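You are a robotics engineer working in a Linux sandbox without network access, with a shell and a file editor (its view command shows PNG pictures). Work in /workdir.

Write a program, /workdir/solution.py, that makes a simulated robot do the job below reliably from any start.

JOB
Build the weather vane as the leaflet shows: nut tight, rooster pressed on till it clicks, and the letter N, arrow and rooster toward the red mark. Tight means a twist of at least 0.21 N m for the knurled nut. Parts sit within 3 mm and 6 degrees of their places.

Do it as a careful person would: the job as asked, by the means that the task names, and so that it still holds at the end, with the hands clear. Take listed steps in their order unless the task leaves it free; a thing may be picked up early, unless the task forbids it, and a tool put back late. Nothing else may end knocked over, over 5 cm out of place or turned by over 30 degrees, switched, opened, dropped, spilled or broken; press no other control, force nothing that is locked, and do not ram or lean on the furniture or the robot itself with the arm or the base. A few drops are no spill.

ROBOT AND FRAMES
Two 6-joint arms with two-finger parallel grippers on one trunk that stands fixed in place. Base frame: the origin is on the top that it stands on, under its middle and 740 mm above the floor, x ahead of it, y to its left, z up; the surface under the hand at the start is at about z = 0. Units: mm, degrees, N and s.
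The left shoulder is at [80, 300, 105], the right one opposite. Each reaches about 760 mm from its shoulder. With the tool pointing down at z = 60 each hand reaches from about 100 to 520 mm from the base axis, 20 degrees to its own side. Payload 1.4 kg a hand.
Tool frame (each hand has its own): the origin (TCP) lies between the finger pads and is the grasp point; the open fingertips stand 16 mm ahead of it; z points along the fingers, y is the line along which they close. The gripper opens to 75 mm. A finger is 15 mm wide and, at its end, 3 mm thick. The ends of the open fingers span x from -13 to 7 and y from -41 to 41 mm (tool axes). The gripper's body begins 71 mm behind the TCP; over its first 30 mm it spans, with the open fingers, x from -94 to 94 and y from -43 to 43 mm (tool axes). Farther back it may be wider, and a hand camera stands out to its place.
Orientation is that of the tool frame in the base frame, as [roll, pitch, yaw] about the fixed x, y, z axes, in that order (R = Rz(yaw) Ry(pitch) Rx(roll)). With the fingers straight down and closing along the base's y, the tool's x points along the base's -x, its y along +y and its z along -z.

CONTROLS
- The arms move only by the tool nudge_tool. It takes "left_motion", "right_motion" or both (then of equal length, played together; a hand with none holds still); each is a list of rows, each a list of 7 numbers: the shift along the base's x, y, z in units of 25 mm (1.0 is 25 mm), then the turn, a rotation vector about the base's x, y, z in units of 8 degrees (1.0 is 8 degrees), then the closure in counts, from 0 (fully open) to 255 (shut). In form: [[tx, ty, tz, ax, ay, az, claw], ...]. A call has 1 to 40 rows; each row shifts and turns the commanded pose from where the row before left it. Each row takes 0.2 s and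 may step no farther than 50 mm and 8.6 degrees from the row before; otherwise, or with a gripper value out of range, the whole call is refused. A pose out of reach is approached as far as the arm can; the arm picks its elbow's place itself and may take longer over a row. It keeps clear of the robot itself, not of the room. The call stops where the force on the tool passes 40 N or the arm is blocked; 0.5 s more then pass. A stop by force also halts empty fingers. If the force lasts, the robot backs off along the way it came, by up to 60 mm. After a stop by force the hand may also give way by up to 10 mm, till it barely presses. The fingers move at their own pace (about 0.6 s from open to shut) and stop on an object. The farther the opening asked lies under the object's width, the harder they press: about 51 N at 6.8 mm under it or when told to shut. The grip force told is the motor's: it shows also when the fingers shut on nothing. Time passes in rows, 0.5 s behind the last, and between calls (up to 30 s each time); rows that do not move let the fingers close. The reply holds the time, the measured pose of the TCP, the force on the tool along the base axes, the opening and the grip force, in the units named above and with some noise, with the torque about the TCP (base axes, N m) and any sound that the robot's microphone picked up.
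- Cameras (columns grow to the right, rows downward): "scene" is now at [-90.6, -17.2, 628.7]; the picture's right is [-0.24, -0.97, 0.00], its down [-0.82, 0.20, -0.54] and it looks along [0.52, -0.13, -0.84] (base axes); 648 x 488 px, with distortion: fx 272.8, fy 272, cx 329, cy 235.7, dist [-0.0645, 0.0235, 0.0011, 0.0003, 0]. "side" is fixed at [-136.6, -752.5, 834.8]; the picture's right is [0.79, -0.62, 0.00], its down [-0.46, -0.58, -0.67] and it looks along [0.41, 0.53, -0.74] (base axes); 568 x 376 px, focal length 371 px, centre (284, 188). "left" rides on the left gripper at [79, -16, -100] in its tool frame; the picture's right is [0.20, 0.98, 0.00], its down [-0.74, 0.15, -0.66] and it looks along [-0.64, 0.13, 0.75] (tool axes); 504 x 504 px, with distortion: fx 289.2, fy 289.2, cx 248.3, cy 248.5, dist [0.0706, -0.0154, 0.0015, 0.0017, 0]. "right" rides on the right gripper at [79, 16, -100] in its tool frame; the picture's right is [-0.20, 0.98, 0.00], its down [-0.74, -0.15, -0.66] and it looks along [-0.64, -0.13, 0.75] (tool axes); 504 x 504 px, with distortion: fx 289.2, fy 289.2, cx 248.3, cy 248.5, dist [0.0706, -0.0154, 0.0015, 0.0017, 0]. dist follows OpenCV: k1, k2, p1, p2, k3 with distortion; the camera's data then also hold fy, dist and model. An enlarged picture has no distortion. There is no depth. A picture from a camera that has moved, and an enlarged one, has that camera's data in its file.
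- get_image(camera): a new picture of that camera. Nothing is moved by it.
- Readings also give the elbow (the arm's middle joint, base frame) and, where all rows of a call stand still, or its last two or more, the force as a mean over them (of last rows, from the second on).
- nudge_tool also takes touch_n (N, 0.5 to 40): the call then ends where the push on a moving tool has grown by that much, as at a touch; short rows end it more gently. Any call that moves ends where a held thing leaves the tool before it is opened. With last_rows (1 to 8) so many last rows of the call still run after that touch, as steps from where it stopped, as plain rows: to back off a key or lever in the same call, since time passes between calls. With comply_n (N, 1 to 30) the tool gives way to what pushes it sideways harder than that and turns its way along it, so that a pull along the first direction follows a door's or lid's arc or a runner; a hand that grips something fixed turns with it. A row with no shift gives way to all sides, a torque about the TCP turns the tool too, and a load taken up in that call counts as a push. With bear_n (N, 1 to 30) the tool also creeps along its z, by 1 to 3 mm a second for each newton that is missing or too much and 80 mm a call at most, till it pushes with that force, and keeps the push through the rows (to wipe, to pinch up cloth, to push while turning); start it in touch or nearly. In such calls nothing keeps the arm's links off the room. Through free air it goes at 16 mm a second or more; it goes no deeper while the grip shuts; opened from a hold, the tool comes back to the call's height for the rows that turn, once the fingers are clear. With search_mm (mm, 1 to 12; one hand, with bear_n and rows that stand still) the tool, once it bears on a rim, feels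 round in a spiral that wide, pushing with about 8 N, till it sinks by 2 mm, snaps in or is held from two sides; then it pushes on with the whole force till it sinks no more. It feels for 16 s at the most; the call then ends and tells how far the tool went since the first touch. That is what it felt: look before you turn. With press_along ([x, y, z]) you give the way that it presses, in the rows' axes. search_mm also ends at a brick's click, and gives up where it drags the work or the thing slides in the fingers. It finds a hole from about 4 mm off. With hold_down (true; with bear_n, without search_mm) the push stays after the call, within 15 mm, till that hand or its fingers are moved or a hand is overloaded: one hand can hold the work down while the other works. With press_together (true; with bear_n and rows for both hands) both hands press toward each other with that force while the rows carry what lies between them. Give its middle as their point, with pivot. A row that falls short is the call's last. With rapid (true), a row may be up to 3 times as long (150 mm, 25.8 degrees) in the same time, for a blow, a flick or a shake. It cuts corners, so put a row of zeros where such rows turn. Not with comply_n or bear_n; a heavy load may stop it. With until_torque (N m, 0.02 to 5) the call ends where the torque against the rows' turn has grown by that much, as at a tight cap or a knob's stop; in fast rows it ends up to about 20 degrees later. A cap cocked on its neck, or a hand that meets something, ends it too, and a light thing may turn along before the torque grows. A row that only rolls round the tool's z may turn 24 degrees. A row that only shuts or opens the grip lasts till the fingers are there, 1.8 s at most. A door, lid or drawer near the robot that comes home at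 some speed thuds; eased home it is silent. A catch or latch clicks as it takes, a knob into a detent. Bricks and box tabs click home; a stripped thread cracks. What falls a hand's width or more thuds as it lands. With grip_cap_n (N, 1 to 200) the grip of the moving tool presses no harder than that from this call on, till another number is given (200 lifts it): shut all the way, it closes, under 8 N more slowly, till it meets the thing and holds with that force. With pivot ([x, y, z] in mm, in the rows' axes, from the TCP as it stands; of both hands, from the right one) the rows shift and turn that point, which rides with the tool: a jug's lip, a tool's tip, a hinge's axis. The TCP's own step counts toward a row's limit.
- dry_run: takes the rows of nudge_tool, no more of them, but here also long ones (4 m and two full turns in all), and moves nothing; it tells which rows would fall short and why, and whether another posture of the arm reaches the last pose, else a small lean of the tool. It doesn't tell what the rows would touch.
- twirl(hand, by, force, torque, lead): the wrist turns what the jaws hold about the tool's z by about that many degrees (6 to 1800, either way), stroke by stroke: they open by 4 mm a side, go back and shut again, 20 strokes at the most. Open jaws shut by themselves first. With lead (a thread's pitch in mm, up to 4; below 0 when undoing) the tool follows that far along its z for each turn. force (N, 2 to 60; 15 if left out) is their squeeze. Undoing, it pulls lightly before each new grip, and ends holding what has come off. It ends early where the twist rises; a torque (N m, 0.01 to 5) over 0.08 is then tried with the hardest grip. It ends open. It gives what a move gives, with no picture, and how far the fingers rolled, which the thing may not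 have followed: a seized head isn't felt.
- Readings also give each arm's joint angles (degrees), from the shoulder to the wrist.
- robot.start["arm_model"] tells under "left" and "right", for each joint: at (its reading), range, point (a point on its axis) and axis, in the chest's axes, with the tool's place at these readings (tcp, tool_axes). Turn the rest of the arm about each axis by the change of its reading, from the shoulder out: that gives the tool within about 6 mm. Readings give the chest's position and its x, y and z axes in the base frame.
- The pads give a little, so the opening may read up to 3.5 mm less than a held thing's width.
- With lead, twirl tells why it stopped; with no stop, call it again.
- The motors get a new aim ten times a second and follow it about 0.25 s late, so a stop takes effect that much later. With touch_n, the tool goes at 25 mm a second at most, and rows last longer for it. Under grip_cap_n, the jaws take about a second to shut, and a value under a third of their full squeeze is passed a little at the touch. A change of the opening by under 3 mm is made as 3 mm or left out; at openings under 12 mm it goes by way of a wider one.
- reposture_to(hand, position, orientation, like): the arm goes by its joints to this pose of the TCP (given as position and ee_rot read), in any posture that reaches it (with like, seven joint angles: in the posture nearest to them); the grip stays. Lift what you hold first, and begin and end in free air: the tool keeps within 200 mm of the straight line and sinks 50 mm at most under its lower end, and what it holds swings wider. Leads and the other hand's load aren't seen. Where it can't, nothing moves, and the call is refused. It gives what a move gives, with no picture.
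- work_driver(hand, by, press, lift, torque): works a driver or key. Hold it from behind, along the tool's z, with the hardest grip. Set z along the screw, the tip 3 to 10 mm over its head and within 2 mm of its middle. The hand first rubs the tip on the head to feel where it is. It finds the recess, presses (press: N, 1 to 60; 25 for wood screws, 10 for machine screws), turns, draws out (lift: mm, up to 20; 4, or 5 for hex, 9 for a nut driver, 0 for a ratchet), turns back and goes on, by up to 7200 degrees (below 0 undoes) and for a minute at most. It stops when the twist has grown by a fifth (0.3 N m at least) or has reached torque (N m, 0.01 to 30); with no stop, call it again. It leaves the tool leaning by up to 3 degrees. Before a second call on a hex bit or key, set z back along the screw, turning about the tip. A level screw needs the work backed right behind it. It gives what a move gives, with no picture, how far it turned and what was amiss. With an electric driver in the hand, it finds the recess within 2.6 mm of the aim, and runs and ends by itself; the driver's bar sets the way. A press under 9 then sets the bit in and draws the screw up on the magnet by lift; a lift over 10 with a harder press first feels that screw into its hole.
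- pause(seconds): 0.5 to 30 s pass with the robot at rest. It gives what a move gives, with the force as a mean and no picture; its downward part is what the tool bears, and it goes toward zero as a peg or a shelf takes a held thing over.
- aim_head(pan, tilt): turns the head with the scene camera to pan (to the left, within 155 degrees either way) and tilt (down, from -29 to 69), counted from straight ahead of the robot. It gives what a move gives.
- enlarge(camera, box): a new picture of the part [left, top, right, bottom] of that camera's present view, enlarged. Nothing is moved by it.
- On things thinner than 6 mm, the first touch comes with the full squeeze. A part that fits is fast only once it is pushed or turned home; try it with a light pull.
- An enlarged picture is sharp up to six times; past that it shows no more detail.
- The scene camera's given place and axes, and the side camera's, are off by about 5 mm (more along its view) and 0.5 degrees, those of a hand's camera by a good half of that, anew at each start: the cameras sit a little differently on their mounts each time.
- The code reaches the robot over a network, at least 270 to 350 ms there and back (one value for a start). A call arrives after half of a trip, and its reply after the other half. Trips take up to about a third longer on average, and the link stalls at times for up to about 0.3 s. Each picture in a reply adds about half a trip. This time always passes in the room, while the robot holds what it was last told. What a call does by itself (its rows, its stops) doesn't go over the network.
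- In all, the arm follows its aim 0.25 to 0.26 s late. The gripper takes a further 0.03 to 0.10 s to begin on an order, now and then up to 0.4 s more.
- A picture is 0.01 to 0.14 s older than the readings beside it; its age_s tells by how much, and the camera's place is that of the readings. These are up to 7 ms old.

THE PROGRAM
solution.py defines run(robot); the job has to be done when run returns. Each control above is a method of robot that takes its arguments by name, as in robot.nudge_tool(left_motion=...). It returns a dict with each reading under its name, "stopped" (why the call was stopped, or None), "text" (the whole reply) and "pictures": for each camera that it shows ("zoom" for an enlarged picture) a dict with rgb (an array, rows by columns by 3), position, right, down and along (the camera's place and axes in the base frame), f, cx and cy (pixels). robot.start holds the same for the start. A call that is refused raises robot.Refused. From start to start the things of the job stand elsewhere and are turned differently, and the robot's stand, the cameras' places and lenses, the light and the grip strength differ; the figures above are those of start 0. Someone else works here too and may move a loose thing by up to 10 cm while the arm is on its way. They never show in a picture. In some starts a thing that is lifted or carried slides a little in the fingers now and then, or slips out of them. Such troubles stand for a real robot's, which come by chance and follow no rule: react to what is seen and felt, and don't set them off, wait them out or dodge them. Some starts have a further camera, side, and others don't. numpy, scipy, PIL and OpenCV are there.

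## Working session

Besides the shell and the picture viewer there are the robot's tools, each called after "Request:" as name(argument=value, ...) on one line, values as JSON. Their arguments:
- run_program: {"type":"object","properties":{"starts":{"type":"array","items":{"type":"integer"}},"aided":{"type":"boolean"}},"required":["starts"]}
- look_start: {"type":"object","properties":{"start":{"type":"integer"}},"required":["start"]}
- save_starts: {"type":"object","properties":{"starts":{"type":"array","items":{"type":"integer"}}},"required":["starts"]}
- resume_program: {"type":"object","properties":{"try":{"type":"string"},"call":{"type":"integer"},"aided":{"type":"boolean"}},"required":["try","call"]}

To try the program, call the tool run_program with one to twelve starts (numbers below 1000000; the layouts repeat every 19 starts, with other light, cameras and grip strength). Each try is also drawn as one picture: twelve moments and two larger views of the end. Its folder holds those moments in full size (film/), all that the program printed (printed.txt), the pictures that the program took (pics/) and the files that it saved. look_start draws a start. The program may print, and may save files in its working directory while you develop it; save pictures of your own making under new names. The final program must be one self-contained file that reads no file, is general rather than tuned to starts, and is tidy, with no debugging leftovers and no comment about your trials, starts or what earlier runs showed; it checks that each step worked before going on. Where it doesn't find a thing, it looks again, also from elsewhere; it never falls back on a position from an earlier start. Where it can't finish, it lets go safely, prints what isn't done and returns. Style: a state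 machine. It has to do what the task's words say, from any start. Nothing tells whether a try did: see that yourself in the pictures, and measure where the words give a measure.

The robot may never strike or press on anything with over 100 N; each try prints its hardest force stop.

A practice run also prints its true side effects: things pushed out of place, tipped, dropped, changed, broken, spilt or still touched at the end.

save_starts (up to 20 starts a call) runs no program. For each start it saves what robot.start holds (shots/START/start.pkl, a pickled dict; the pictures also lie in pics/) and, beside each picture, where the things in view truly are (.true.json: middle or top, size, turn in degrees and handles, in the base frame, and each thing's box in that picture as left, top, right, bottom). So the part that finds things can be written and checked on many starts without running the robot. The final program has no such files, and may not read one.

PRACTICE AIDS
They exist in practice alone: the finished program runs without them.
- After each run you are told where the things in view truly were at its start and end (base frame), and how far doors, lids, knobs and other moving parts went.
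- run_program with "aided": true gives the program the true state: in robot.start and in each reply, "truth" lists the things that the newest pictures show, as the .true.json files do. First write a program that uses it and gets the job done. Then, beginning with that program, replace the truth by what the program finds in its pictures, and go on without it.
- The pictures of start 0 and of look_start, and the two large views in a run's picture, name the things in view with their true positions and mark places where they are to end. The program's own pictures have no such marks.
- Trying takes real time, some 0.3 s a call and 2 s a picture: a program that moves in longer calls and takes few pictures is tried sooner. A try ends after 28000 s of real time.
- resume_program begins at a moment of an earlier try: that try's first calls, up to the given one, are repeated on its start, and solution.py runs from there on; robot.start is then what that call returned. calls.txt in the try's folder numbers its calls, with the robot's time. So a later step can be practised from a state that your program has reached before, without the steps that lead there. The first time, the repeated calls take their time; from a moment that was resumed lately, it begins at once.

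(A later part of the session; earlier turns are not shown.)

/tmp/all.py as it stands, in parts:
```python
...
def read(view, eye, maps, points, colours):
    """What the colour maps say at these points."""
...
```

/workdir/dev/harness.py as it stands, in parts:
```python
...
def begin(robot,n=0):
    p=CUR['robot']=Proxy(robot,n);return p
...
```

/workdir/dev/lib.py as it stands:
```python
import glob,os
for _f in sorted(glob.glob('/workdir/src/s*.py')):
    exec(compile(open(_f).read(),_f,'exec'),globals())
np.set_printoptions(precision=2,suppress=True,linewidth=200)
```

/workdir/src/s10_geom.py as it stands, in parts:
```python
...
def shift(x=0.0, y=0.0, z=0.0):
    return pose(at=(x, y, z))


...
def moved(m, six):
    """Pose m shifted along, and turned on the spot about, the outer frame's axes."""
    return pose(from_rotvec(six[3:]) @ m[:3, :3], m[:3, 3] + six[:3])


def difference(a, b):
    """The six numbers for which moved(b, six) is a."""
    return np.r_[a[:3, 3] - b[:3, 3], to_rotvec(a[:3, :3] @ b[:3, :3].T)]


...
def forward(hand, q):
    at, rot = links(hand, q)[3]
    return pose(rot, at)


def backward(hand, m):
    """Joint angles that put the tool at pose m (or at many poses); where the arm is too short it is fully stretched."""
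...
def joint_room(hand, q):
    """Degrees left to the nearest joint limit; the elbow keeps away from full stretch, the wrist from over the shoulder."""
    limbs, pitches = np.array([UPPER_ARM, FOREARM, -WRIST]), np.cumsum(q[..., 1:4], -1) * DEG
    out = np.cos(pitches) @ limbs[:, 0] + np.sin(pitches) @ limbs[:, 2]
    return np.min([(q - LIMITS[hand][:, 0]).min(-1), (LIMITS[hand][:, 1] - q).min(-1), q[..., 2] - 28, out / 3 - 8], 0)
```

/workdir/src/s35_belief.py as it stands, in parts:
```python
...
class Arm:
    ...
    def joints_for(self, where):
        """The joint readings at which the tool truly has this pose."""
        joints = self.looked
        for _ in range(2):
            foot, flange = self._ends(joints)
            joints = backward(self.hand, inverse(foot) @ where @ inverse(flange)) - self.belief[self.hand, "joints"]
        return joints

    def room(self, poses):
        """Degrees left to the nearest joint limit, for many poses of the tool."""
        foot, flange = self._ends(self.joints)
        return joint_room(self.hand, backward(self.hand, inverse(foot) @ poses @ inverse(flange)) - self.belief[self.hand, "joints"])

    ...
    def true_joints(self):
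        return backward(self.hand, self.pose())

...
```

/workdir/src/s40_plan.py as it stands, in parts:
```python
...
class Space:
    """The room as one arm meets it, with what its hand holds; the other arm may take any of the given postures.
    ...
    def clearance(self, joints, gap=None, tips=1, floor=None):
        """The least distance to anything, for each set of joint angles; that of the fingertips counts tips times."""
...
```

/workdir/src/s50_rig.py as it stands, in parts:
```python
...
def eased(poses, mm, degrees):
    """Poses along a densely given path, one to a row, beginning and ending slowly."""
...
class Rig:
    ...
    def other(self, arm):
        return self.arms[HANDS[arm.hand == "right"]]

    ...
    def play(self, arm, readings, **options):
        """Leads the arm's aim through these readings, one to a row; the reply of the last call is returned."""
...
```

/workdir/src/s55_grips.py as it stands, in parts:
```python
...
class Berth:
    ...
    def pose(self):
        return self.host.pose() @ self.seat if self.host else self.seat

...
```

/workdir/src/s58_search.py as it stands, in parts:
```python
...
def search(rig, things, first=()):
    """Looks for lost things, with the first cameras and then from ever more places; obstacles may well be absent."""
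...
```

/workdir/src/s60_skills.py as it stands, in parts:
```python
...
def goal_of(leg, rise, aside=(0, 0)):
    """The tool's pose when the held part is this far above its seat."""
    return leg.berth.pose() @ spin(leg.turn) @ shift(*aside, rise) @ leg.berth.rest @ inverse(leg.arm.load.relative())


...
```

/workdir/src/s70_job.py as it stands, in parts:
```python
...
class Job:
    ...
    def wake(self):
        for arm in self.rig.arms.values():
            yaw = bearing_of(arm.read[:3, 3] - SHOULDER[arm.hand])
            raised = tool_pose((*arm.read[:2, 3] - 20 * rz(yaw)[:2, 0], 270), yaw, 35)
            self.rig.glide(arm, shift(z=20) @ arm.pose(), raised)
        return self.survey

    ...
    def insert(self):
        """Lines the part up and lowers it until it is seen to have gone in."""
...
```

```bash
cd /workdir && grep -E '^#(743|748|770) ' runs/034_start42/log.txt | cut -c100-420; cat > /tmp/a.py <<'E'
import sys;sys.path.insert(0,'/workdir/dev')
from harness import *
import lib
job,name,n=pickle.load(open('/workdir/runs/034_start42/ck_0739_insert_E.pkl','rb'))
rig=job.rig;arm=rig.arms['right']
print('joints',arm.joints,'true',arm.true_joints())
for r in (25,17,0):
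    g=goal_of(job.leg,r);print(r,arm.joints_for(g),arm.room(g[None]),backward('right',g))
E
python3 /tmp/a.py; sed -n 95,168p src/s10_geom.py; sed -n '/^class Arm/,/^class Camera/p' src/s35_belief.py
```

```text
-0.02, -0.01, 0.0] gap26.2/53 right hand out of reach, approached as far as the arm can: row 2 (row 2: joint 6 at its end (1 is at the shoulder); short by 4.0 mm and 1.0 degrees)
 M[0.03, -0.03, -0.03] gap26.2/53 right hand out of reach, approached as far as the arm can: row 1 (row 1: joint 6 at its end (1 is at the shoulder); short by 4.0 mm and 1.0 degrees)
1.6, -1.1, -0.8] M[0.0, 0.01, 0.0] gap26.2/53 right hand out of reach, approached as far as the arm can: row 2 (row 2: joint 6 at its end (1 is at the shoulder); short by 5.0 mm and 1.0 degrees)
joints [ 68.96  -7.9  143.31  33.69 -57.89 101.29] true [ 71.24  -7.94 144.22  32.53 -59.14 102.93]
25 [ 69.02  -7.76 143.28  33.33 -58.39 101.44] [16.56] [ 71.31  -7.79 144.19  32.18 -59.64 103.08]
17 [ 69.04  -6.51 144.38  31.01 -58.4  101.4 ] [16.6] [ 71.29  -6.5  145.29  29.77 -59.64 103.11]
0 [ 69.08  -3.52 146.55  25.92 -58.4  101.33] [16.67] [ 71.27  -3.43 147.45  24.49 -59.64 103.16]


def lean(m):
    return np.arccos(np.clip(m[2, 2], -1, 1)) / DEG


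# ---------------------------------------------------------------- arm kinematics

FINGERS_DOWN = np.diag([-1.0, 1.0, -1.0])
SIDE = {"right": 1, "left": -1}
SHOULDER = {hand: np.array([60.0, -300.0 * side, 105.0]) for hand, side in SIDE.items()}
UPPER_ARM = np.array([0.0, 0.0, 264.0])
FOREARM = np.array([-60.0, 0.0, 245.0])
WRIST = np.array([0.0, 0.0, -73.9])
HAND = np.array([44.0, 0.0, 166.3])
STIFFNESS = np.array([500, 500, 500, 10, 10, 10])  # N m to the radian
LIMITS = {hand: np.array([sorted((-148 * side, 173 * side)), (-88, 118), (2, 175), (-88, 88), (-88, 88), (-118, 118)], float)
          for hand, side in SIDE.items()}


def tool_pose(at, yaw=0.0, tilt=0.0):
    """Fingers down, closing level; a positive tilt swings the fingertips toward yaw and lowers the camera."""
    return pose(rz(yaw) @ ry(-tilt) @ FINGERS_DOWN, at)


def links(hand, q):
    """Origin and axes of upper arm, forearm, wrist and tool; q may hold many sets of joint angles."""
    q = np.asarray(q, float)
    base = rz(q[..., 0])
    upper = base @ ry(q[..., 1])
    fore = upper @ ry(q[..., 2])
    wrist = fore @ ry(q[..., 3] - 180)
    tool = wrist @ rx(q[..., 4]) @ rz(q[..., 5]) @ FINGERS_DOWN
    shoulder = SHOULDER[hand] + 20 * base[..., 0]
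    elbow = shoulder + upper @ UPPER_ARM
    joint = elbow + fore @ FOREARM
    return (shoulder, upper), (elbow, fore), (joint, wrist), (joint + wrist @ WRIST + tool @ HAND, tool)


def forward(hand, q):
    at, rot = links(hand, q)[3]
    return pose(rot, at)


def backward(hand, m):
    """Joint angles that put the tool at pose m (or at many poses); where the arm is too short it is fully stretched."""
    joint = m[..., :3, 3] - m[..., :3, :3] @ HAND - SHOULDER[hand]
    swing = np.arctan2(joint[..., 1], joint[..., 0]) / DEG
    rot = rz(-swing) @ m[..., :3, :3] @ FINGERS_DOWN
    pitch = np.arctan2(rot[..., 0, 2], rot[..., 2, 2]) / DEG
    wrist = ry(pitch) @ WRIST
    out, up = norm(joint[..., :2]) - 20 - wrist[..., 0], joint[..., 2] - wrist[..., 2]
    a, b = norm(UPPER_ARM), norm(FOREARM)
    bend = np.arccos(np.clip((out * out + up * up - a * a - b * b) / (2 * a * b), -1, 1))
    shoulder = (np.arctan2(out, up) - np.arctan2(b * np.sin(bend), a + b * np.cos(bend))) / DEG
    elbow = (bend - np.arctan2(FOREARM[0], FOREARM[2])) / DEG
    return np.stack([swing, shoulder, elbow, pitch + 180 - shoulder - elbow, np.arcsin(np.clip(-rot[..., 1, 2], -1, 1)) / DEG,
                     np.arctan2(rot[..., 1, 0], rot[..., 1, 1]) / DEG], -1)


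def give(hand, q, point):
    """Degrees by which the joints' aims must lead for each newton pressed down at a point (given in the tool's frame)."""
    at, rot = links(hand, q[..., None, :] + np.r_[np.zeros((1, 6)), 0.01 * np.eye(6)])[3]
    height = at[..., 2] + dot(rot[..., 2, :], point[..., None, :])
    return (height[..., :1] - height[..., 1:]) / 0.01 / 1000 / DEG ** 2 / STIFFNESS


def joint_room(hand, q):
    """Degrees left to the nearest joint limit; the elbow keeps away from full stretch, the wrist from over the shoulder."""
    limbs, pitches = np.array([UPPER_ARM, FOREARM, -WRIST]), np.cumsum(q[..., 1:4], -1) * DEG
    out = np.cos(pitches) @ limbs[:, 0] + np.sin(pitches) @ limbs[:, 2]
    return np.min([(q - LIMITS[hand][:, 0]).min(-1), (LIMITS[hand][:, 1] - q).min(-1), q[..., 2] - 28, out / 3 - 8], 0)


class Arm:
    """An arm's readings, and the errors that lie between them and where its tool and camera truly are."""
    DRIFT = (1.2, 1.2, 1.2, 0.25, 0.25, 0.25)

    def __init__(self, belief, hand, reply):
        self.belief, self.hand, self.claw = belief, hand, 0
        self.load, self.grasp = None, 0  # what the hand holds, and the gap at which it took it
        self.update(reply)
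        self.looked, self.aim = self.joints, self.read
        for name, spread in (("joints", (1.5, 1.5, 1.5, 2, 2.5, 2.5)), ("foot", (2, 2, 2, 0.5, 0.5, 0.5)),
                             ("flange", (2.5, 2.5, 4, 0.3, 0.3, 0.3)), ("drift", self.DRIFT)):
            belief.fade((hand, name), 0, spread)

    def update(self, reply):
        roll, pitch, yaw = reply[self.hand + "_ee_rot"]
        self.set_read(pose(rz(yaw) @ ry(pitch) @ rx(roll), reply[self.hand + "_position"]))
        self.gap = reply[self.hand + "_finger_gap"]
        self.force = np.array(reply.get(self.hand + "_mean force") or reply[self.hand + "_contact_force"], float)
        self.torque = np.array(reply[self.hand + "_torque"], float)

    def holding(self):
        return self.gap > max(self.grasp - 6, 2)

    def set_read(self, read):
        self.read, self.joints = read, backward(self.hand, read)

    def memory(self, joints):
        """How much of the error found at the last look still holds at these joint angles."""
        return np.exp(-(norm(joints - self.looked) / 45) ** 2)

    def refresh(self):
        """Before a look: the error that no model explains has changed with the posture."""
        if norm(self.joints - self.looked) > 0.3:
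            self.belief.fade((self.hand, "drift"), 0.98 * self.memory(self.joints), self.DRIFT)
            self.looked = self.joints

    def _ends(self, joints):
        foot = shift(*SHOULDER[self.hand])
        return (foot @ twist(self.belief[self.hand, "foot"]) @ inverse(foot),
                twist(self.belief[self.hand, "flange"] + self.belief[self.hand, "drift"] * self.memory(joints)))

    def pose(self):
        foot, flange = self._ends(self.joints)
        return foot @ forward(self.hand, self.joints + self.belief[self.hand, "joints"]) @ flange

    def joints_for(self, where):
        """The joint readings at which the tool truly has this pose."""
        joints = self.looked
        for _ in range(2):
            foot, flange = self._ends(joints)
            joints = backward(self.hand, inverse(foot) @ where @ inverse(flange)) - self.belief[self.hand, "joints"]
        return joints

    def room(self, poses):
        """Degrees left to the nearest joint limit, for many poses of the tool."""
        foot, flange = self._ends(self.joints)
        return joint_room(self.hand, backward(self.hand, inverse(foot) @ poses @ inverse(flange)) - self.belief[self.hand, "joints"])

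    def reading_for(self, where):
        return forward(self.hand, self.joints_for(where))

    def true_joints(self):
        return backward(self.hand, self.pose())

    def faces(self):
        frames = [pose(rot, at) for at, rot in links(self.hand, self.true_joints())]
        return np.vstack([carry(frame, faces) for frame, faces in zip(frames, (*ARM_FACES, hand_faces(self.hand, self.gap)))])


class Camera:
```

```bash
cd /workdir && python3 - <<'E'
import pickle,glob
f=sorted(glob.glob('shots/*/start.pkl'))[0]
d=pickle.load(open(f,'rb'))
for h in ('left','right'):
    m=d['arm_model'][h]
    print(h,d[h+'_joint angles'])
    for j in (m['joints'] if isinstance(m,dict) and 'joints' in m else m): print('  ',j)
E
ls runs/034_start42; grep -n "^743\|^ *743" runs/034_start42/calls.txt | cut -c1-300; grep -ho "joint [0-9] at its end" runs/0*/log.txt | sort | uniq -c
```

```text
left [0.2, 25.1, 0.0, 71.8, 83.1, 89.8, 0.4]
   at
   range
   point
   axis
   slides
   tcp
   tool_axes
right [0.2, 24.9, 0.0, 72.8, 82.5, 89.9, 0.4]
   at
   range
   point
   axis
   slides
   tcp
   tool_axes
calls.txt
ck_0087_choose_mast.pkl
ck_0103_recover_mast.pkl
ck_0105_choose_mast.pkl
ck_0123_choose_mast.pkl
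ck_0130_choose_mast.pkl
ck_0142_choose_mast.pkl
ck_0155_insert_mast.pkl
ck_0172_choose_mast.pkl
ck_0172_choose_sleeve.pkl
ck_0186_recover_sleeve.pkl
ck_0188_choose_sleeve.pkl
ck_0198_choose_sleeve.pkl
ck_0211_insert_sleeve.pkl
ck_0224_choose_largeball.pkl
ck_0224_choose_sleeve.pkl
ck_0237_insert_largeball.pkl
ck_0255_choose_cross.pkl
ck_0255_choose_largeball.pkl
ck_0259_recover_cross.pkl
ck_0261_choose_cross.pkl
ck_0269_choose_cross.pkl
ck_0281_recover_cross.pkl
ck_0283_choose_cross.pkl
ck_0293_choose_cross.pkl
ck_0305_insert_cross.pkl
ck_0327_choose_S.pkl
ck_0327_choose_cross.pkl
ck_0341_recover_S.pkl
ck_0343_choose_S.pkl
ck_0352_choose_S.pkl
ck_0360_recover_S.pkl
ck_0362_choose_S.pkl
ck_0365_recover_S.pkl
ck_0367_choose_S.pkl
ck_0376_choose_S.pkl
ck_0387_choose_S.pkl
ck_0400_insert_S.pkl
ck_0418_choose_S.pkl
ck_0434_insert_S.pkl
ck_0465_choose_N.pkl
ck_0465_choose_S.pkl
ck_0481_recover_N.pkl
ck_0483_choose_N.pkl
ck_0485_choose_N.pkl
ck_0488_recover_N.pkl
ck_0490_choose_N.pkl
ck_0506_choose_N.pkl
ck_0522_insert_N.pkl
ck_0534_choose_N.pkl
ck_0534_choose_W.pkl
ck_0548_recover_W.pkl
ck_0550_choose_W.pkl
ck_0558_choose_W.pkl
ck_0566_recover_W.pkl
ck_0568_choose_W.pkl
ck_0579_recover_W.pkl
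ck_0581_choose_W.pkl
ck_0591_choose_W.pkl
ck_0602_choose_W.pkl
ck_0615_insert_W.pkl
ck_0629_choose_W.pkl
ck_0642_insert_W.pkl
ck_0655_choose_E.pkl
ck_0655_choose_W.pkl
ck_0669_recover_E.pkl
ck_0671_choose_E.pkl
ck_0690_choose_E.pkl
ck_0698_recover_E.pkl
ck_0700_choose_E.pkl
ck_0712_recover_E.pkl
ck_0714_choose_E.pkl
ck_0723_recover_E.pkl
ck_0725_choose_E.pkl
ck_0739_insert_E.pkl
film
film.png
log.txt
m
ov
pics
printed.txt
solution.py
743:743 1445.1 s nudge_tool
     10 joint 4 at its end
     21 joint 6 at its end
```

```bash
cd /workdir && python3 - <<'E'
import pickle,glob
f=sorted(glob.glob('shots/*/start.pkl'))[0]
d=pickle.load(open(f,'rb'))
for h in ('left','right'):
    m=d['arm_model'][h]
    for k in ('at','range','axis'): print(h,k,m[k])
E
grep -h "joint [0-9] at its end" runs/0*/log.txt | sed -e 's/F\[.*gap/gap/' | cut -c1-240 | awk 'NR%5==1'; sed -n 1,40p dev/kin.py
```

```text
left at [0.2, 25.07, 0.0, 71.78, 83.12, 89.84, 0.36]
left range [[-148.0, 173.0], [-88.0, 118.0], [0.0, 0.0], [2.0, 175.0], [-88.0, 88.0], [2.0, 178.0], [-118.0, 118.0]]
left axis [[0.0, 0.0, -1.0], [0.0036, 1.0, 0.0], [0.0, 0.0, 0.0], [0.0036, 1.0, 0.0], [0.0036, 1.0, 0.0], [1.0, -0.0036, 0.0006], [-0.0006, 0.0028, 1.0]]
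right at [0.24, 24.89, 0.0, 72.81, 82.54, 89.9, 0.36]
right range [[-148.0, 173.0], [-88.0, 118.0], [0.0, 0.0], [2.0, 175.0], [-88.0, 88.0], [2.0, 178.0], [-118.0, 118.0]]
right axis [[0.0, 0.0, 1.0], [-0.0042, 1.0, 0.0], [0.0, 0.0, 0.0], [-0.0042, 1.0, 0.0], [-0.0042, 1.0, 0.0], [-1.0, -0.0042, 0.0042], [-0.0042, 0.0018, -1.0]]
#1 t1.7 r n5 d[ 0.  0. 30.  0.  0.  0.] c0  -> p[400.7, -297.6, 154.5] gap75.1/0 right hand out of reach, approached as far as the arm can: row 5 (row 5: joint 4 at its end (1 is at the shoulder); short by 5.0 mm and 0.0 degrees) | right jo
#117 t295.9 l n40 d[-39.7 631.2 172.1 -54.6 27.9 205.8] c0 -> p[334.3, 311.8, 385.1] gap75.0/0 left hand out of reach, approached as far as the arm can: row 17 (row 17: joint 4 at its end (1 is at the shoulder); short by 23.0 mm and 5.0 deg
#743 t1445.1 r n2 d[ 4.7 2.3 -1.1 0.1 0.1 0.9] c255 -> p[311.9, -129.7, 107.5] gap26.2/53 right hand out of reach, approached as far as the arm can: row 2 (row 2: joint 6 at its end (1 is at the shoulder); short by 4.0 mm and 1.0 degrees)
#752 t1453.2 r n1 d[ 3. -3.8 -0.4 -0.1 -0.2 0.7] c255 -> p[312.1, -130.0, 108.0] gap26.2/53 right hand out of reach, approached as far as the arm can: row 1 (row 1: joint 6 at its end (1 is at the shoulder); short by 5.0 mm and 1.0 degrees)
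#759 t1459.7 r n1 d[ 3.8 -0.4 -0.1 0.1 -0.1 0.8] c255 -> p[311.9, -129.6, 106.8] gap26.2/53 right hand out of reach, approached as far as the arm can: row 1 (row 1: joint 6 at its end (1 is at the shoulder); short by 3.0 mm and 1.0 degrees)
#769 t1468.7 r n1 d[ 3.9 -0.1 -0.7 -0.1 -0.1 0.8] c255 -> p[311.0, -129.5, 107.6] gap26.2/53 right hand out of reach, approached as far as the arm can: row 1 (row 1: joint 6 at its end (1 is at the shoulder); short by 4.0 mm and 1.0 degrees
#782 t1481.1 r n2 d[ 5. -0.1 -0.6 -0.3 -0.1 0.9] c255 -> p[310.2, -129.4, 108.4] gap26.2/53 right hand out of reach, approached as far as the arm can: row 1 (row 1: joint 6 at its end (1 is at the shoulder); short by 5.0 mm and 1.0 degrees)
import numpy as np
from scipy.spatial.transform import Rotation as Rot
D=np.pi/180
def rx(a):
    c,s=np.cos(a*D),np.sin(a*D);return np.array([[1,0,0],[0,c,-s],[0,s,c]])
def ry(a):
    c,s=np.cos(a*D),np.sin(a*D);return np.array([[c,0,s],[0,1,0],[-s,0,c]])
def rz(a):
    c,s=np.cos(a*D),np.sin(a*D);return np.array([[c,-s,0],[s,c,0],[0,0,1]])
def T(R=np.eye(3),p=(0,0,0)):
    M=np.eye(4);M[:3,:3]=R;M[:3,3]=p;return M
def inv(M): return T(M[:3,:3].T,-M[:3,:3].T@M[:3,3])
def rotvec(R): return Rot.from_matrix(R).as_rotvec()/D
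def rv(v): return Rot.from_rotvec(np.asarray(v,float)*D).as_matrix()
def rpy(R): return Rot.from_matrix(R).as_euler('xyz',degrees=True)
def from_rpy(a): return rz(a[2])@ry(a[1])@rx(a[0])
R0=np.diag([-1.,1,-1])
SG={'right':1,'left':-1}
def to_a(h,q):
    s=SG[h];return np.array([s*q[0],q[1],q[3],q[4],-s*(q[5]-90),-s*q[6]])
def to_q(h,a):
    s=SG[h];return [s*a[0],a[1],0,a[2],a[3],90-s*a[4],-s*a[5]]
L6,LT,OX=73.9,166.3,44.0
def fk(h,a):
    o=np.array([60,-300*SG[h],105.]);A=rz(a[0])
    p=o+A@[20,0,0]+A@ry(a[1])@[0,0,264]+A@ry(a[1]+a[2])@[-60,0,245]
    B=A@ry(a[1]+a[2]+a[3]-180);p=p+B@[0,0,-L6]
    R=B@rx(a[4])@rz(a[5])@R0
    return T(R,p+R@[OX,0,LT])
def lim(h):
    return np.array([[-148,173] if h=='right' else [-173,148],[-88,118],[2,175],[-88,88],[-88,88],[-118,118]],float)
def ik(h,M):
    R=M[:3,:3];w=M[:3,3]-R@[OX,0,LT]-[60,-300*SG[h],105.]
    a1=np.arctan2(w[1],w[0])/D
    Q=rz(-a1)@R@R0
    b=np.arcsin(np.clip(-Q[1,2],-1,1))/D;t=np.arctan2(Q[0,2],Q[2,2])/D;c=np.arctan2(Q[1,0],Q[1,1])/D
    v=np.array([np.hypot(w[0],w[1])-20,0,w[2]])-ry(t)@[0,0,-L6]
    d=np.hypot(v[0],v[2]);l2=np.hypot(60,245)
    ce=(d*d-264**2-l2**2)/(2*264*l2)
    if abs(ce)>1: return None
```

```bash
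cd /workdir && cat > solution.py <<'E'
import sys;sys.path.insert(0,'/workdir/dev')
from harness import *
import lib
def run(robot):
    job=lib.Job(begin(robot));rig=job.rig;job.wake()
    for hand in ('right','left'):
        arm=rig.arms[hand];s=SIDE[hand]
        def go(q):
            r=[forward(hand,j) for j in np.linspace(arm.joints,q,40)]
            arm.aim=arm.read
            try: rig.play(arm,eased(r,40,8))
            except Trouble as e: print('T',e)
            l=rig.robot.last
            print(hand,q,'->',arm.joints.round(),l[hand+'_joint angles'],[x[-95:] for x in l['text'].split('\n') if 'reach' in x])
        go(np.array([0,-25,92,40,0,0.]))
        for q4 in (33,):
            for q5 in (-58,0,58):
                for q6 in (116,-116):
                    go(np.array([0,-25,92,q4,q5,0.]));go(np.array([0,-25,92,q4,q5,q6]))
        go(np.array([-40*s,-25,92,70,0,0.]))
E
```

```text
(no output)
```

Request:
run_program(starts=[42])

```text
start 42: the program ran to its end; ended at 121 s after 30 calls; force stops 0; side effects: none; picture: runs/035_start42/film.png
truly, at the start (base frame, mm): vane mast middle [311.0, -141.0, 115.0], turned -57.0 degrees; spacer sleeve middle [220.0, -764.0, 13.0], turned 177.0 degrees; large copper ball middle [260.0, -405.0, 25.0], turned 5.0 degrees; compass cross middle [370.0, -603.0, 12.0], turned 11.0 degrees; north letter middle [176.0, -97.0, 41.0], turned -57.0 degrees; east letter middle [241.0, -198.0, 41.0], turned -57.0 degrees; south letter middle [144.0, -47.0, 41.0], turned -57.0 degrees; west letter middle [209.0, -147.0, 41.0], turned -57.0 degrees; small copper ball middle [107.0, -512.0, 16.0], turned -86.0 degrees; vane arrow middle [508.0, -182.0, 23.0], turned -115.0 degrees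; knurled nut middle [330.0, -807.0, 7.0], turned -126.0 degrees; copper rooster middle [236.0, -24.0, 70.0], turned -57.0 degrees; arrow stand middle [441.0, -51.0, 16.0], turned -78.0 degrees; letter holder middle [230.0, -98.0, 22.0], turned -57.0 degrees; porch watering can middle [740.0, 100.0, 151.0], turned -85.0 degrees; weather vane leaflet middle [718.0, -591.0, 133.0], turned -86.0 degrees
truly, at the end (base frame, mm): vane mast middle [311.0, -141.0, 115.0], turned -57.0 degrees; spacer sleeve middle [220.0, -764.0, 13.0], turned 177.0 degrees; large copper ball middle [260.0, -405.0, 25.0], turned 5.0 degrees; compass cross middle [370.0, -603.0, 12.0], turned 11.0 degrees; north letter middle [176.0, -97.0, 41.0], turned -57.0 degrees; east letter middle [241.0, -198.0, 41.0], turned -57.0 degrees; south letter middle [144.0, -47.0, 41.0], turned -57.0 degrees; west letter middle [209.0, -147.0, 41.0], turned -57.0 degrees; small copper ball middle [107.0, -512.0, 16.0], turned -86.0 degrees; vane arrow middle [508.0, -182.0, 23.0], turned -115.0 degrees; knurled nut middle [330.0, -807.0, 7.0], turned -126.0 degrees; copper rooster middle [236.0, -24.0, 70.0], turned -57.0 degrees
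16.1] []
right [  0. -25.  92.  33.   0.   0.] -> [  0. -25.  92.  33.  -0.   0.] [0.4, -25.1, 0.0, 92.0, 33.3, 90.4, -0.4] []
right [   0  -25   92   33    0 -116] -> [  -0.  -25.   92.   33.   -0. -116.] [-0.1, -24.9, 0.0, 92.1, 32.8, 90.2, 115.7] []
right [  0. -25.  92.  33.  58.   0.] -> [ -0. -25.  92.  32.  58.  -1.] [-0.1, -25.1, 0.0, 92.4, 32.5, 31.9, 0.9] []
right [  0 -25  92  33  58 116] -> [  0. -25.  92.  33.  58. 116.] [0.1, -25.0, 0.0, 91.7, 33.4, 32.1, -116.1] []
right [  0. -25.  92.  33.  58.   0.] -> [  0. -25.  92.  33.  58.   0.] [0.0, -24.9, 0.0, 91.8, 33.4, 31.9, -0.3] []
right [   0  -25   92   33   58 -116] -> [   0.  -25.   92.   33.   58. -116.] [0.3, -25.0, 0.0, 92.0, 32.8, 32.3, 116.1] []
right [-40. -25.  92.  70.   0.   0.] -> [-40. -25.  92.  70.  -0.  -0.] [-39.8, -25.0, 0.0, 91.9, 69.8, 90.2, 0.4] []
left [  0. -25.  92.  40.   0.   0.] -> [  0. -25.  92.  40.  -0.   0.] [-0.2, -25.2, 0.0, 92.3, 40.0, 89.7, 0.0] []
left [  0. -25.  92.  33. -58.   0.] -> [  0. -25.  92.  32. -58.   1.] [0.0, -25.2, 0.0, 92.3, 32.2, 32.4, 0.6] []
left [  0 -25  92  33 -58 116] -> [  0. -25.  92.  33. -58. 116.] [0.0, -25.3, 0.0, 92.5, 32.5, 32.1, 115.9] []
left [  0. -25.  92.  33. -58.   0.] -> [  0. -25.  92.  33. -58.   0.] [-0.1, -24.8, 0.0, 91.8, 33.2, 31.8, 0.2] []
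left [   0  -25   92   33  -58 -116] -> [  -0.  -25.   91.   33.  -58. -116.] [0.1, -24.6, 0.0, 91.4, 33.3, 31.8, -116.0] []
left [  0. -25.  92.  33.   0.   0.] -> [ -0. -25.  92.  33.   0.  -0.] [0.2, -25.2, 0.0, 92.1, 33.3, 90.3, -0.5] []
left [  0 -25  92  33   0 116] -> [ -0. -25.  92.  33.  -0. 116.] [0.1, -25.1, 0.0, 92.3, 32.7, 89.9, 116.2] []
left [  0. -25.  92.  33.   0.   0.] -> [  0. -25.  92.  33.  -0.   1.] [-0.3, -24.9, 0.0, 91.7, 32.9, 89.7, 0.6] []
left [   0  -25   92   33    0 -116] -> [  -0.  -25.   92.   33.    0. -116.] [0.2, -25.2, 0.0, 92.3, 33.0, 90.2, -116.2] []
left [  0. -25.  92.  33.  58.   0.] -> [  0. -25.  93.  33.  58.  -1.] [-0.1, -25.3, 0.0, 92.5, 32.6, 147.7, -0.8] []
left [  0 -25  92  33  58 116] -> [  0. -25.  91.  34.  58. 117.] [-0.2, -24.8, 0.0, 91.4, 33.8, 147.6, 116.6] []
left [  0. -25.  92.  33.  58.   0.] -> [ -0. -25.  92.  33.  58.   0.] [0.1, -25.0, 0.0, 91.9, 33.2, 148.2, 0.4] []
left [   0  -25   92   33   58 -116] -> [  -0.  -25.   92.   33.   58. -116.] [0.0, -25.0, 0.0, 91.9, 33.2, 147.9, -115.9] []
left [ 40. -25.  92.  70.   0.   0.] -> [ 40. -25.  92.  70.   0.  -0.] [-40.0, -24.9, 0.0, 91.8, 70.0, 90.2, -0.2] []
```

```bash
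cd /workdir && cat > solution.py <<'E'
import sys;sys.path.insert(0,'/workdir/dev')
from harness import *
import lib
def run(robot):
    job=lib.Job(begin(robot));rig=job.rig;job.wake()
    hand='right';arm=rig.arms[hand];rng=np.random.default_rng(1);out=[]
    def dry(qs,hand):
        arm=rig.arms[hand]
        r=[forward(hand,j) for j in qs]
        steps=[difference(b,a) for a,b in zip([arm.aim]+r,r)]
        rows=[[float(v) for v in (*s[:3]/25,*s[3:]/8,0)] for s in steps]
        return robot.dry_run(**{hand+'_motion':rows})['text']
    q=np.array([69,-8,143,33,-58,101.])
    for extra in ([0]*6,[4,0,0,0,-3,3],[0,0,3,0,0,0],[0,0,0,0,0,10],[0,0,0,0,-10,0]):
        print(extra,dry(np.linspace(arm.joints,q+extra,30),hand)[:330])
    for k in range(500):
        hand=HANDS[k%2];arm=rig.arms[hand]
        sp=Space(hand,75,[],[rig.other(arm).true_joints()],floor=0)
        while 1:
            q=rng.uniform(LIMITS[hand][:,0],LIMITS[hand][:,1]);q[0]=rng.uniform(-110,110)
            qs=np.linspace(arm.joints,q,30)
            p=forward(hand,q)
            if p[2,3]<450 and p[2,2]<0.3 and joint_room(hand,qs).min()>3.5 and sp.clearance(qs).min()>3.5: break
        try: out.append((hand,qs,dry(qs,hand)))
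        except robot.Refused as e: pass
    pickle.dump(out,open('dry.pkl','wb'))
E
```

```text
(no output)
```

Request:
run_program(starts=[42])

```text
start 42: the program ran to its end; ended at 176 s after 507 calls; force stops 0; side effects: none; picture: runs/036_start42/film.png
truly, at the start (base frame, mm): vane mast middle [311.0, -141.0, 115.0], turned -57.0 degrees; spacer sleeve middle [220.0, -764.0, 13.0], turned 177.0 degrees; large copper ball middle [260.0, -405.0, 25.0], turned 5.0 degrees; compass cross middle [370.0, -603.0, 12.0], turned 11.0 degrees; north letter middle [176.0, -97.0, 41.0], turned -57.0 degrees; east letter middle [241.0, -198.0, 41.0], turned -57.0 degrees; south letter middle [144.0, -47.0, 41.0], turned -57.0 degrees; west letter middle [209.0, -147.0, 41.0], turned -57.0 degrees; small copper ball middle [107.0, -512.0, 16.0], turned -86.0 degrees; vane arrow middle [508.0, -182.0, 23.0], turned -115.0 degrees; knurled nut middle [330.0, -807.0, 7.0], turned -126.0 degrees; copper rooster middle [236.0, -24.0, 70.0], turned -57.0 degrees; arrow stand middle [441.0, -51.0, 16.0], turned -78.0 degrees; letter holder middle [230.0, -98.0, 22.0], turned -57.0 degrees; porch watering can middle [740.0, 100.0, 151.0], turned -85.0 degrees; weather vane leaflet middle [718.0, -591.0, 133.0], turned -86.0 degrees
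truly, at the end (base frame, mm): vane mast middle [311.0, -141.0, 115.0], turned -57.0 degrees; spacer sleeve middle [220.0, -764.0, 13.0], turned 177.0 degrees; large copper ball middle [260.0, -405.0, 25.0], turned 5.0 degrees; compass cross middle [370.0, -603.0, 12.0], turned 11.0 degrees; north letter middle [176.0, -97.0, 41.0], turned -57.0 degrees; east letter middle [241.0, -198.0, 41.0], turned -57.0 degrees; south letter middle [144.0, -47.0, 41.0], turned -57.0 degrees; west letter middle [209.0, -147.0, 41.0], turned -57.0 degrees; small copper ball middle [107.0, -512.0, 16.0], turned -86.0 degrees; vane arrow middle [508.0, -182.0, 23.0], turned -115.0 degrees; knurled nut middle [330.0, -807.0, 7.0], turned -126.0 degrees; copper rooster middle [236.0, -24.0, 70.0], turned -57.0 degrees; letter holder middle [230.0, -98.0, 22.0], turned -57.0 degrees; arrow stand middle [441.0, -51.0, 16.0], turned -78.0 degrees
[0, 0, 0, 0, 0, 0] every row is in reach
[4, 0, 0, 0, -3, 3] every row is in reach
[0, 0, 3, 0, 0, 0] every row is in reach
[0, 0, 0, 0, 0, 10] every row is in reach
[0, 0, 0, 0, -10, 0] every row is in reach
```

```bash
cd /workdir && python3 - <<'E'
import pickle,re,numpy as np
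np.set_printoptions(suppress=True,linewidth=200)
o=pickle.load(open('runs/036_start42/dry.pkl','rb'))
bad=[x for x in o if 'every row' not in x[2]]
print(len(o),len(bad))
for h,qs,t in bad[:25]:
    m=re.search(r'row (\d+)',t);print(h,qs[int(m.group(1))-1].round() if m else None,t[:200])
E
grep -E '^#(737|738|742) ' runs/034_start42/log.txt | cut -c1-400; ls runs/034_start42/pics | tail -3
```

```text
500 1
left [ 46.  -1. 132.  78.  11. -83.] left hand would fall short: row 30 (row 30: the arm would meet the robot's body; short by 7.0 mm and 2.0 degrees; no clear posture reaches the last pose from here; it does with the tool turned by [-11
#737 t1434.0 r n40 d[ 86.1 78.7 39.6 -144.1 8.4 134.1] c255 -> p[271.4, -137.5, 127.9] F[-0.4, -0.8, -1.3] M[0.05, -0.03, -0.03] gap26.2/54 
#738 t1435.4 r n3 d[ 24.3 -5.6 -15.2 0. 0. 0.1] c255 -> p[295.8, -143.3, 112.4] F[-0.8, 2.9, -0.4] M[0.0, -0.03, 0.0] gap26.2/53 
#742 t1443.9 r n4 d[18.7 10.9 -5. -0.1 -0.2 6.5] c255 -> p[310.6, -132.4, 108.7] F[-0.8, 0.9, 0.5] M[-0.01, 0.01, -0.03] gap26.2/53 
835_zoom.png
836_zoom.json
836_zoom.png
```

View /workdir/runs/034_start42/film/11_1483s.png

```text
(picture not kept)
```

```bash
cd /workdir && sed -n 75,150p src/s40_plan.py
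```

```text
        """The least distance to anything, for each set of joint angles; that of the fingertips counts tips times."""
        hand = np.vstack([hand_balls(self.hand, self.gap if gap is None else gap), self.load])
        upper, fore, wrist, tool = (place_balls(*link, balls) for link, balls in
                                    zip(links(self.hand, np.atleast_2d(joints)), (*ARM_BALLS, hand)))
        balls = np.concatenate([upper[:, 2:], fore, wrist, tool], 1)
        centres, radii = balls[..., :3], balls[..., 3]
        least = centres[..., 2] - radii - (self.floor if floor is None else floor)
        low, high = centres.min((0, 1)), centres.max((0, 1))
        for solid in self.solids:
            if solid.near(low, high):
                least = np.minimum(least, solid.distance(centres) - radii)
        least[:, -len(hand):] *= np.where(hand[:, 2] > -15, tips, 1)
        least = least.min(1)
        for mine, theirs in ((balls, self.other[None]), (tool, upper)):
            if theirs.shape[1]:
                least = np.minimum(least, gaps(mine, theirs).min((1, 2)))
        return least

    def way_out(self, tool, then):
        """Where the tool best goes in a straight line to get out of a tight spot and have room in the space that follows."""
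        best, most = tool, -np.inf
        for direction in (-tool[:3, 2], unit(UP - tool[:3, 2]), UP, unit(UP + tool[:3, 0]), -tool[:3, 2] * (1, 1, 0)):
            poses = np.array([shift(*direction * mm) @ tool for mm in range(0, 140, 7)])
            way = backward(self.hand, poses)
            clear, room = self.clearance(way, floor=0), joint_room(self.hand, way)
            usable = np.cumprod((clear > min(clear[0] - 1.5, 8)) & (room > min(room[0] - 0.5, 2)))
            clear = np.where(usable, np.minimum(np.minimum(clear, then.clearance(way)), 26), -np.inf)
            if clear.max() > most + 2:
                best, most = poses[clear.argmax()], clear.max()
            if most == 26:
                break
        return best

    def route(self, start, goal, margin):
        """Joint-space waypoints that keep the margin, except near an end that lies closer; None if there are none."""
        ends = np.minimum(self.clearance([start, goal]) - 1, margin)
        room = min(joint_room(self.hand, np.array([start, goal])).min() - 0.5, 5)

        def free(a, b):
            way = np.linspace(a, b, int(np.abs(b - a).max() / 2) + 2)
            need = np.minimum(*(end + 0.5 * np.abs(way - q).max(1) for end, q in zip(ends, (start, goal))))
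            need = np.minimum(need, margin)
            return joint_room(self.hand, way).min() > room and all(
                (self.clearance(way[k::4]) >= need[k::4]).all() for k in (2, 0, 1, 3) if len(way) > k)

        if free(start, goal):
            return [goal]
        random = np.random.default_rng(0)
        vias = start + (goal - start) * random.uniform(0.1, 0.9, (500, 1)) + random.normal(size=(500, 6)) * random.uniform(3, 35, (500, 1))
        vias = vias[joint_room(self.hand, vias) > 6]
        costs = norm(vias - start) + norm(vias - goal) + links(self.hand, vias)[3][0][:, 2] / 4
        for via in vias[np.argsort(costs)][:250]:
            if self.clearance(via)[0] > margin and free(start, via) and free(via, goal):
                return [via, goal]
        low = np.maximum(LIMITS[self.hand][:, 0] + 6, np.minimum(start, goal) - 50)
        high = np.minimum(LIMITS[self.hand][:, 1] - 6, np.maximum(start, goal) + 50)
        trees = [[start]], [[goal]]
        for turn in range(1200):
            mine, theirs = trees[turn % 2], trees[1 - turn % 2]
            aim = random.uniform(low, high)
            branch = min(mine, key=lambda way: norm(way[-1] - aim))
            new = branch[-1] + (aim - branch[-1]) * min(1, random.uniform(6, 45) / norm(aim - branch[-1]))
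            if not free(branch[-1], new):
                continue
            mine.append(branch + [new])
            meeting = min(theirs, key=lambda way: norm(way[-1] - new))
            if free(new, meeting[-1]):
                way = (mine[-1] + meeting[::-1])[::1 if turn % 2 == 0 else -1]
                short = [0]
                while short[-1] < len(way) - 1:
                    short.append(next(k for k in range(len(way) - 1, short[-1], -1)
                                      if k == short[-1] + 1 or free(way[short[-1]], way[k])))
                return [way[k] for k in short[1:]]
        return None
```

```bash
cd /workdir && cat > solution.py <<'E'
import sys;sys.path.insert(0,'/workdir/dev')
from harness import *
import lib
def run(robot):
    old,_,_=pickle.load(open('/workdir/runs/034_start42/ck_0739_insert_E.pkl','rb'))
    job=lib.Job(begin(robot));rig=job.rig;job.wake()
    def dry(qs,hand):
        arm=rig.arms[hand]
        r=[forward(hand,j) for j in qs]
        steps=[difference(b,a) for a,b in zip([arm.aim]+r,r)]
        rows=[[float(v) for v in (*s[:3]/25,*s[3:]/8,0)] for s in steps]
        return robot.dry_run(**{hand+'_motion':rows})['text']
    L=rig.arms['left'];R=rig.arms['right']
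    up=backward('left',shift(z=120)@old.rig.arms['left'].read@shift(z=-40))
    for q in (up,old.rig.arms['left'].joints):
        L.aim=L.read;rig.play(L,eased([forward('left',j) for j in np.linspace(L.joints,q,40)],30,8))
    print(L.read[:3,3],L.joints)
    p=pose(old.rig.arms['right'].read[:3,:3],(295.8,-143.3,112.4))
    for d in ((0,0,0,0,0,0),(16,11,-5,0,0,6.5),(22,10,-5,0,0,8),(30,10,-5,0,0,10)):
        q=backward('right',moved(p,np.array(d,float)));print(q.round(),dry(np.linspace(R.joints,q,30),'right')[:250])
E
```

```text
(no output)
```

Request:
run_program(starts=[42])

```text
start 42: the program crashed; ended at 10 s after 3 calls; force stops 0; side effects: none; picture: runs/037_start42/film.png
truly, at the start (base frame, mm): vane mast middle [311.0, -141.0, 115.0], turned -57.0 degrees; spacer sleeve middle [220.0, -764.0, 13.0], turned 177.0 degrees; large copper ball middle [260.0, -405.0, 25.0], turned 5.0 degrees; compass cross middle [370.0, -603.0, 12.0], turned 11.0 degrees; north letter middle [176.0, -97.0, 41.0], turned -57.0 degrees; east letter middle [241.0, -198.0, 41.0], turned -57.0 degrees; south letter middle [144.0, -47.0, 41.0], turned -57.0 degrees; west letter middle [209.0, -147.0, 41.0], turned -57.0 degrees; small copper ball middle [107.0, -512.0, 16.0], turned -86.0 degrees; vane arrow middle [508.0, -182.0, 23.0], turned -115.0 degrees; knurled nut middle [330.0, -807.0, 7.0], turned -126.0 degrees; copper rooster middle [236.0, -24.0, 70.0], turned -57.0 degrees; arrow stand middle [441.0, -51.0, 16.0], turned -78.0 degrees; letter holder middle [230.0, -98.0, 22.0], turned -57.0 degrees; porch watering can middle [740.0, 100.0, 151.0], turned -85.0 degrees; weather vane leaflet middle [718.0, -591.0, 133.0],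 turned -86.0 degrees
truly, at the end (base frame, mm): vane mast middle [311.0, -141.0, 115.0], turned -57.0 degrees; spacer sleeve middle [220.0, -764.0, 13.0], turned 177.0 degrees; large copper ball middle [260.0, -405.0, 25.0], turned 5.0 degrees; compass cross middle [370.0, -603.0, 12.0], turned 11.0 degrees; north letter middle [176.0, -97.0, 41.0], turned -57.0 degrees; east letter middle [241.0, -198.0, 41.0], turned -57.0 degrees; south letter middle [144.0, -47.0, 41.0], turned -57.0 degrees; west letter middle [209.0, -147.0, 41.0], turned -57.0 degrees; small copper ball middle [107.0, -512.0, 16.0], turned -86.0 degrees; vane arrow middle [508.0, -182.0, 23.0], turned -115.0 degrees; knurled nut middle [330.0, -807.0, 7.0], turned -126.0 degrees; copper rooster middle [236.0, -24.0, 70.0], turned -57.0 degrees; arrow stand middle [441.0, -51.0, 16.0], turned -78.0 degrees; letter holder middle [230.0, -98.0, 22.0], turned -57.0 degrees; porch watering can middle [740.0, 100.0, 151.0], turned -85.0 degrees
Traceback (most recent call last):
  File "solution.py", line 16, in run
    L.aim=L.read;rig.play(L,eased([forward('left',j) for j in np.linspace(L.joints,q,40)],30,8))
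                 ~~~~~~~~^^^^^^^^^^^^^^^^^^^^^^^^^^^^^^^^^^^^^^^^^^^^^^^^^^^^^^^^^^^^^^^^^^^^^^^
  File "/workdir/src/s50_rig.py", line 61, in play
    raise Trouble(f"the {arm.hand} arm stopped: {stopped}")
lib.Trouble: the left arm stopped: at the end of its reach
```

```bash
cd /workdir && sed -i 's/for q in (up,old.rig.arms\[.left.\].joints):/for q in (old.rig.arms["left"].joints,):/' solution.py && grep -n "for q in" solution.py
```

```text
15:    for q in (old.rig.arms["left"].joints,):
```

Request:
run_program(starts=[42])

```text
start 42: the program ran to its end; ended at 12 s after 7 calls; force stops 0; side effects: none; picture: runs/038_start42/film.png
truly, at the start (base frame, mm): vane mast middle [311.0, -141.0, 115.0], turned -57.0 degrees; spacer sleeve middle [220.0, -764.0, 13.0], turned 177.0 degrees; large copper ball middle [260.0, -405.0, 25.0], turned 5.0 degrees; compass cross middle [370.0, -603.0, 12.0], turned 11.0 degrees; north letter middle [176.0, -97.0, 41.0], turned -57.0 degrees; east letter middle [241.0, -198.0, 41.0], turned -57.0 degrees; south letter middle [144.0, -47.0, 41.0], turned -57.0 degrees; west letter middle [209.0, -147.0, 41.0], turned -57.0 degrees; small copper ball middle [107.0, -512.0, 16.0], turned -86.0 degrees; vane arrow middle [508.0, -182.0, 23.0], turned -115.0 degrees; knurled nut middle [330.0, -807.0, 7.0], turned -126.0 degrees; copper rooster middle [236.0, -24.0, 70.0], turned -57.0 degrees; arrow stand middle [441.0, -51.0, 16.0], turned -78.0 degrees; letter holder middle [230.0, -98.0, 22.0], turned -57.0 degrees; porch watering can middle [740.0, 100.0, 151.0], turned -85.0 degrees; weather vane leaflet middle [718.0, -591.0, 133.0], turned -86.0 degrees
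truly, at the end (base frame, mm): vane mast middle [311.0, -141.0, 115.0], turned -57.0 degrees; spacer sleeve middle [220.0, -764.0, 13.0], turned 177.0 degrees; large copper ball middle [260.0, -405.0, 25.0], turned 5.0 degrees; compass cross middle [370.0, -603.0, 12.0], turned 11.0 degrees; north letter middle [176.0, -97.0, 41.0], turned -57.0 degrees; east letter middle [241.0, -198.0, 41.0], turned -57.0 degrees; south letter middle [144.0, -47.0, 41.0], turned -57.0 degrees; west letter middle [209.0, -147.0, 41.0], turned -57.0 degrees; small copper ball middle [107.0, -512.0, 16.0], turned -86.0 degrees; vane arrow middle [508.0, -182.0, 23.0], turned -115.0 degrees; knurled nut middle [330.0, -807.0, 7.0], turned -126.0 degrees; copper rooster middle [236.0, -24.0, 70.0], turned -57.0 degrees; arrow stand middle [441.0, -51.0, 16.0], turned -78.0 degrees; letter holder middle [230.0, -98.0, 22.0], turned -57.0 degrees; porch watering can middle [740.0, 100.0, 151.0], turned -85.0 degrees
[330.9 -31.1 148.7] [-40.06  14.01  90.37  47.58 -40.13 -56.59]
[ 69.  -8. 143.  34. -58. 101.] right hand would fall short: row 20, 21, 22, 23, 24, 25, 26, 27, 28, 29, 30 (row 20: the arm would meet the other arm; short by 6.0 mm and 4.0 degrees; another posture of the arm reaches the last pose)
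[ 65. -11. 149.  17. -55. 119.] right hand would fall short: row 22, 23, 24, 25, 26, 27, 28, 29, 30 (row 22: the arm would meet the other arm; short by 9.0 mm and 6.0 degrees; no clear posture reaches the last pose from here; it does with the tool turned by [-7.0, -9.0, -9.0] degre
[ 63. -12. 150.  12. -53. 124.] right hand would fall short: row 23, 24, 25, 26, 27, 28, 29, 30 (row 23: the arm would meet the other arm; short by 7.0 mm and 4.0 degrees; no clear posture reaches the last pose from here; it does with the tool turned by [-7.0, -10.0, -9.0] degrees 
[ 61. -14. 152.   7. -51. 130.] right hand would fall short: row 24, 25, 26, 27, 28, 29, 30 (row 24: the arm would meet the other arm; short by 6.0 mm and 4.0 degrees; no clear posture reaches the last pose from here; it does with the tool turned by [-6.0, -10.0, -9.0] degrees abou
```

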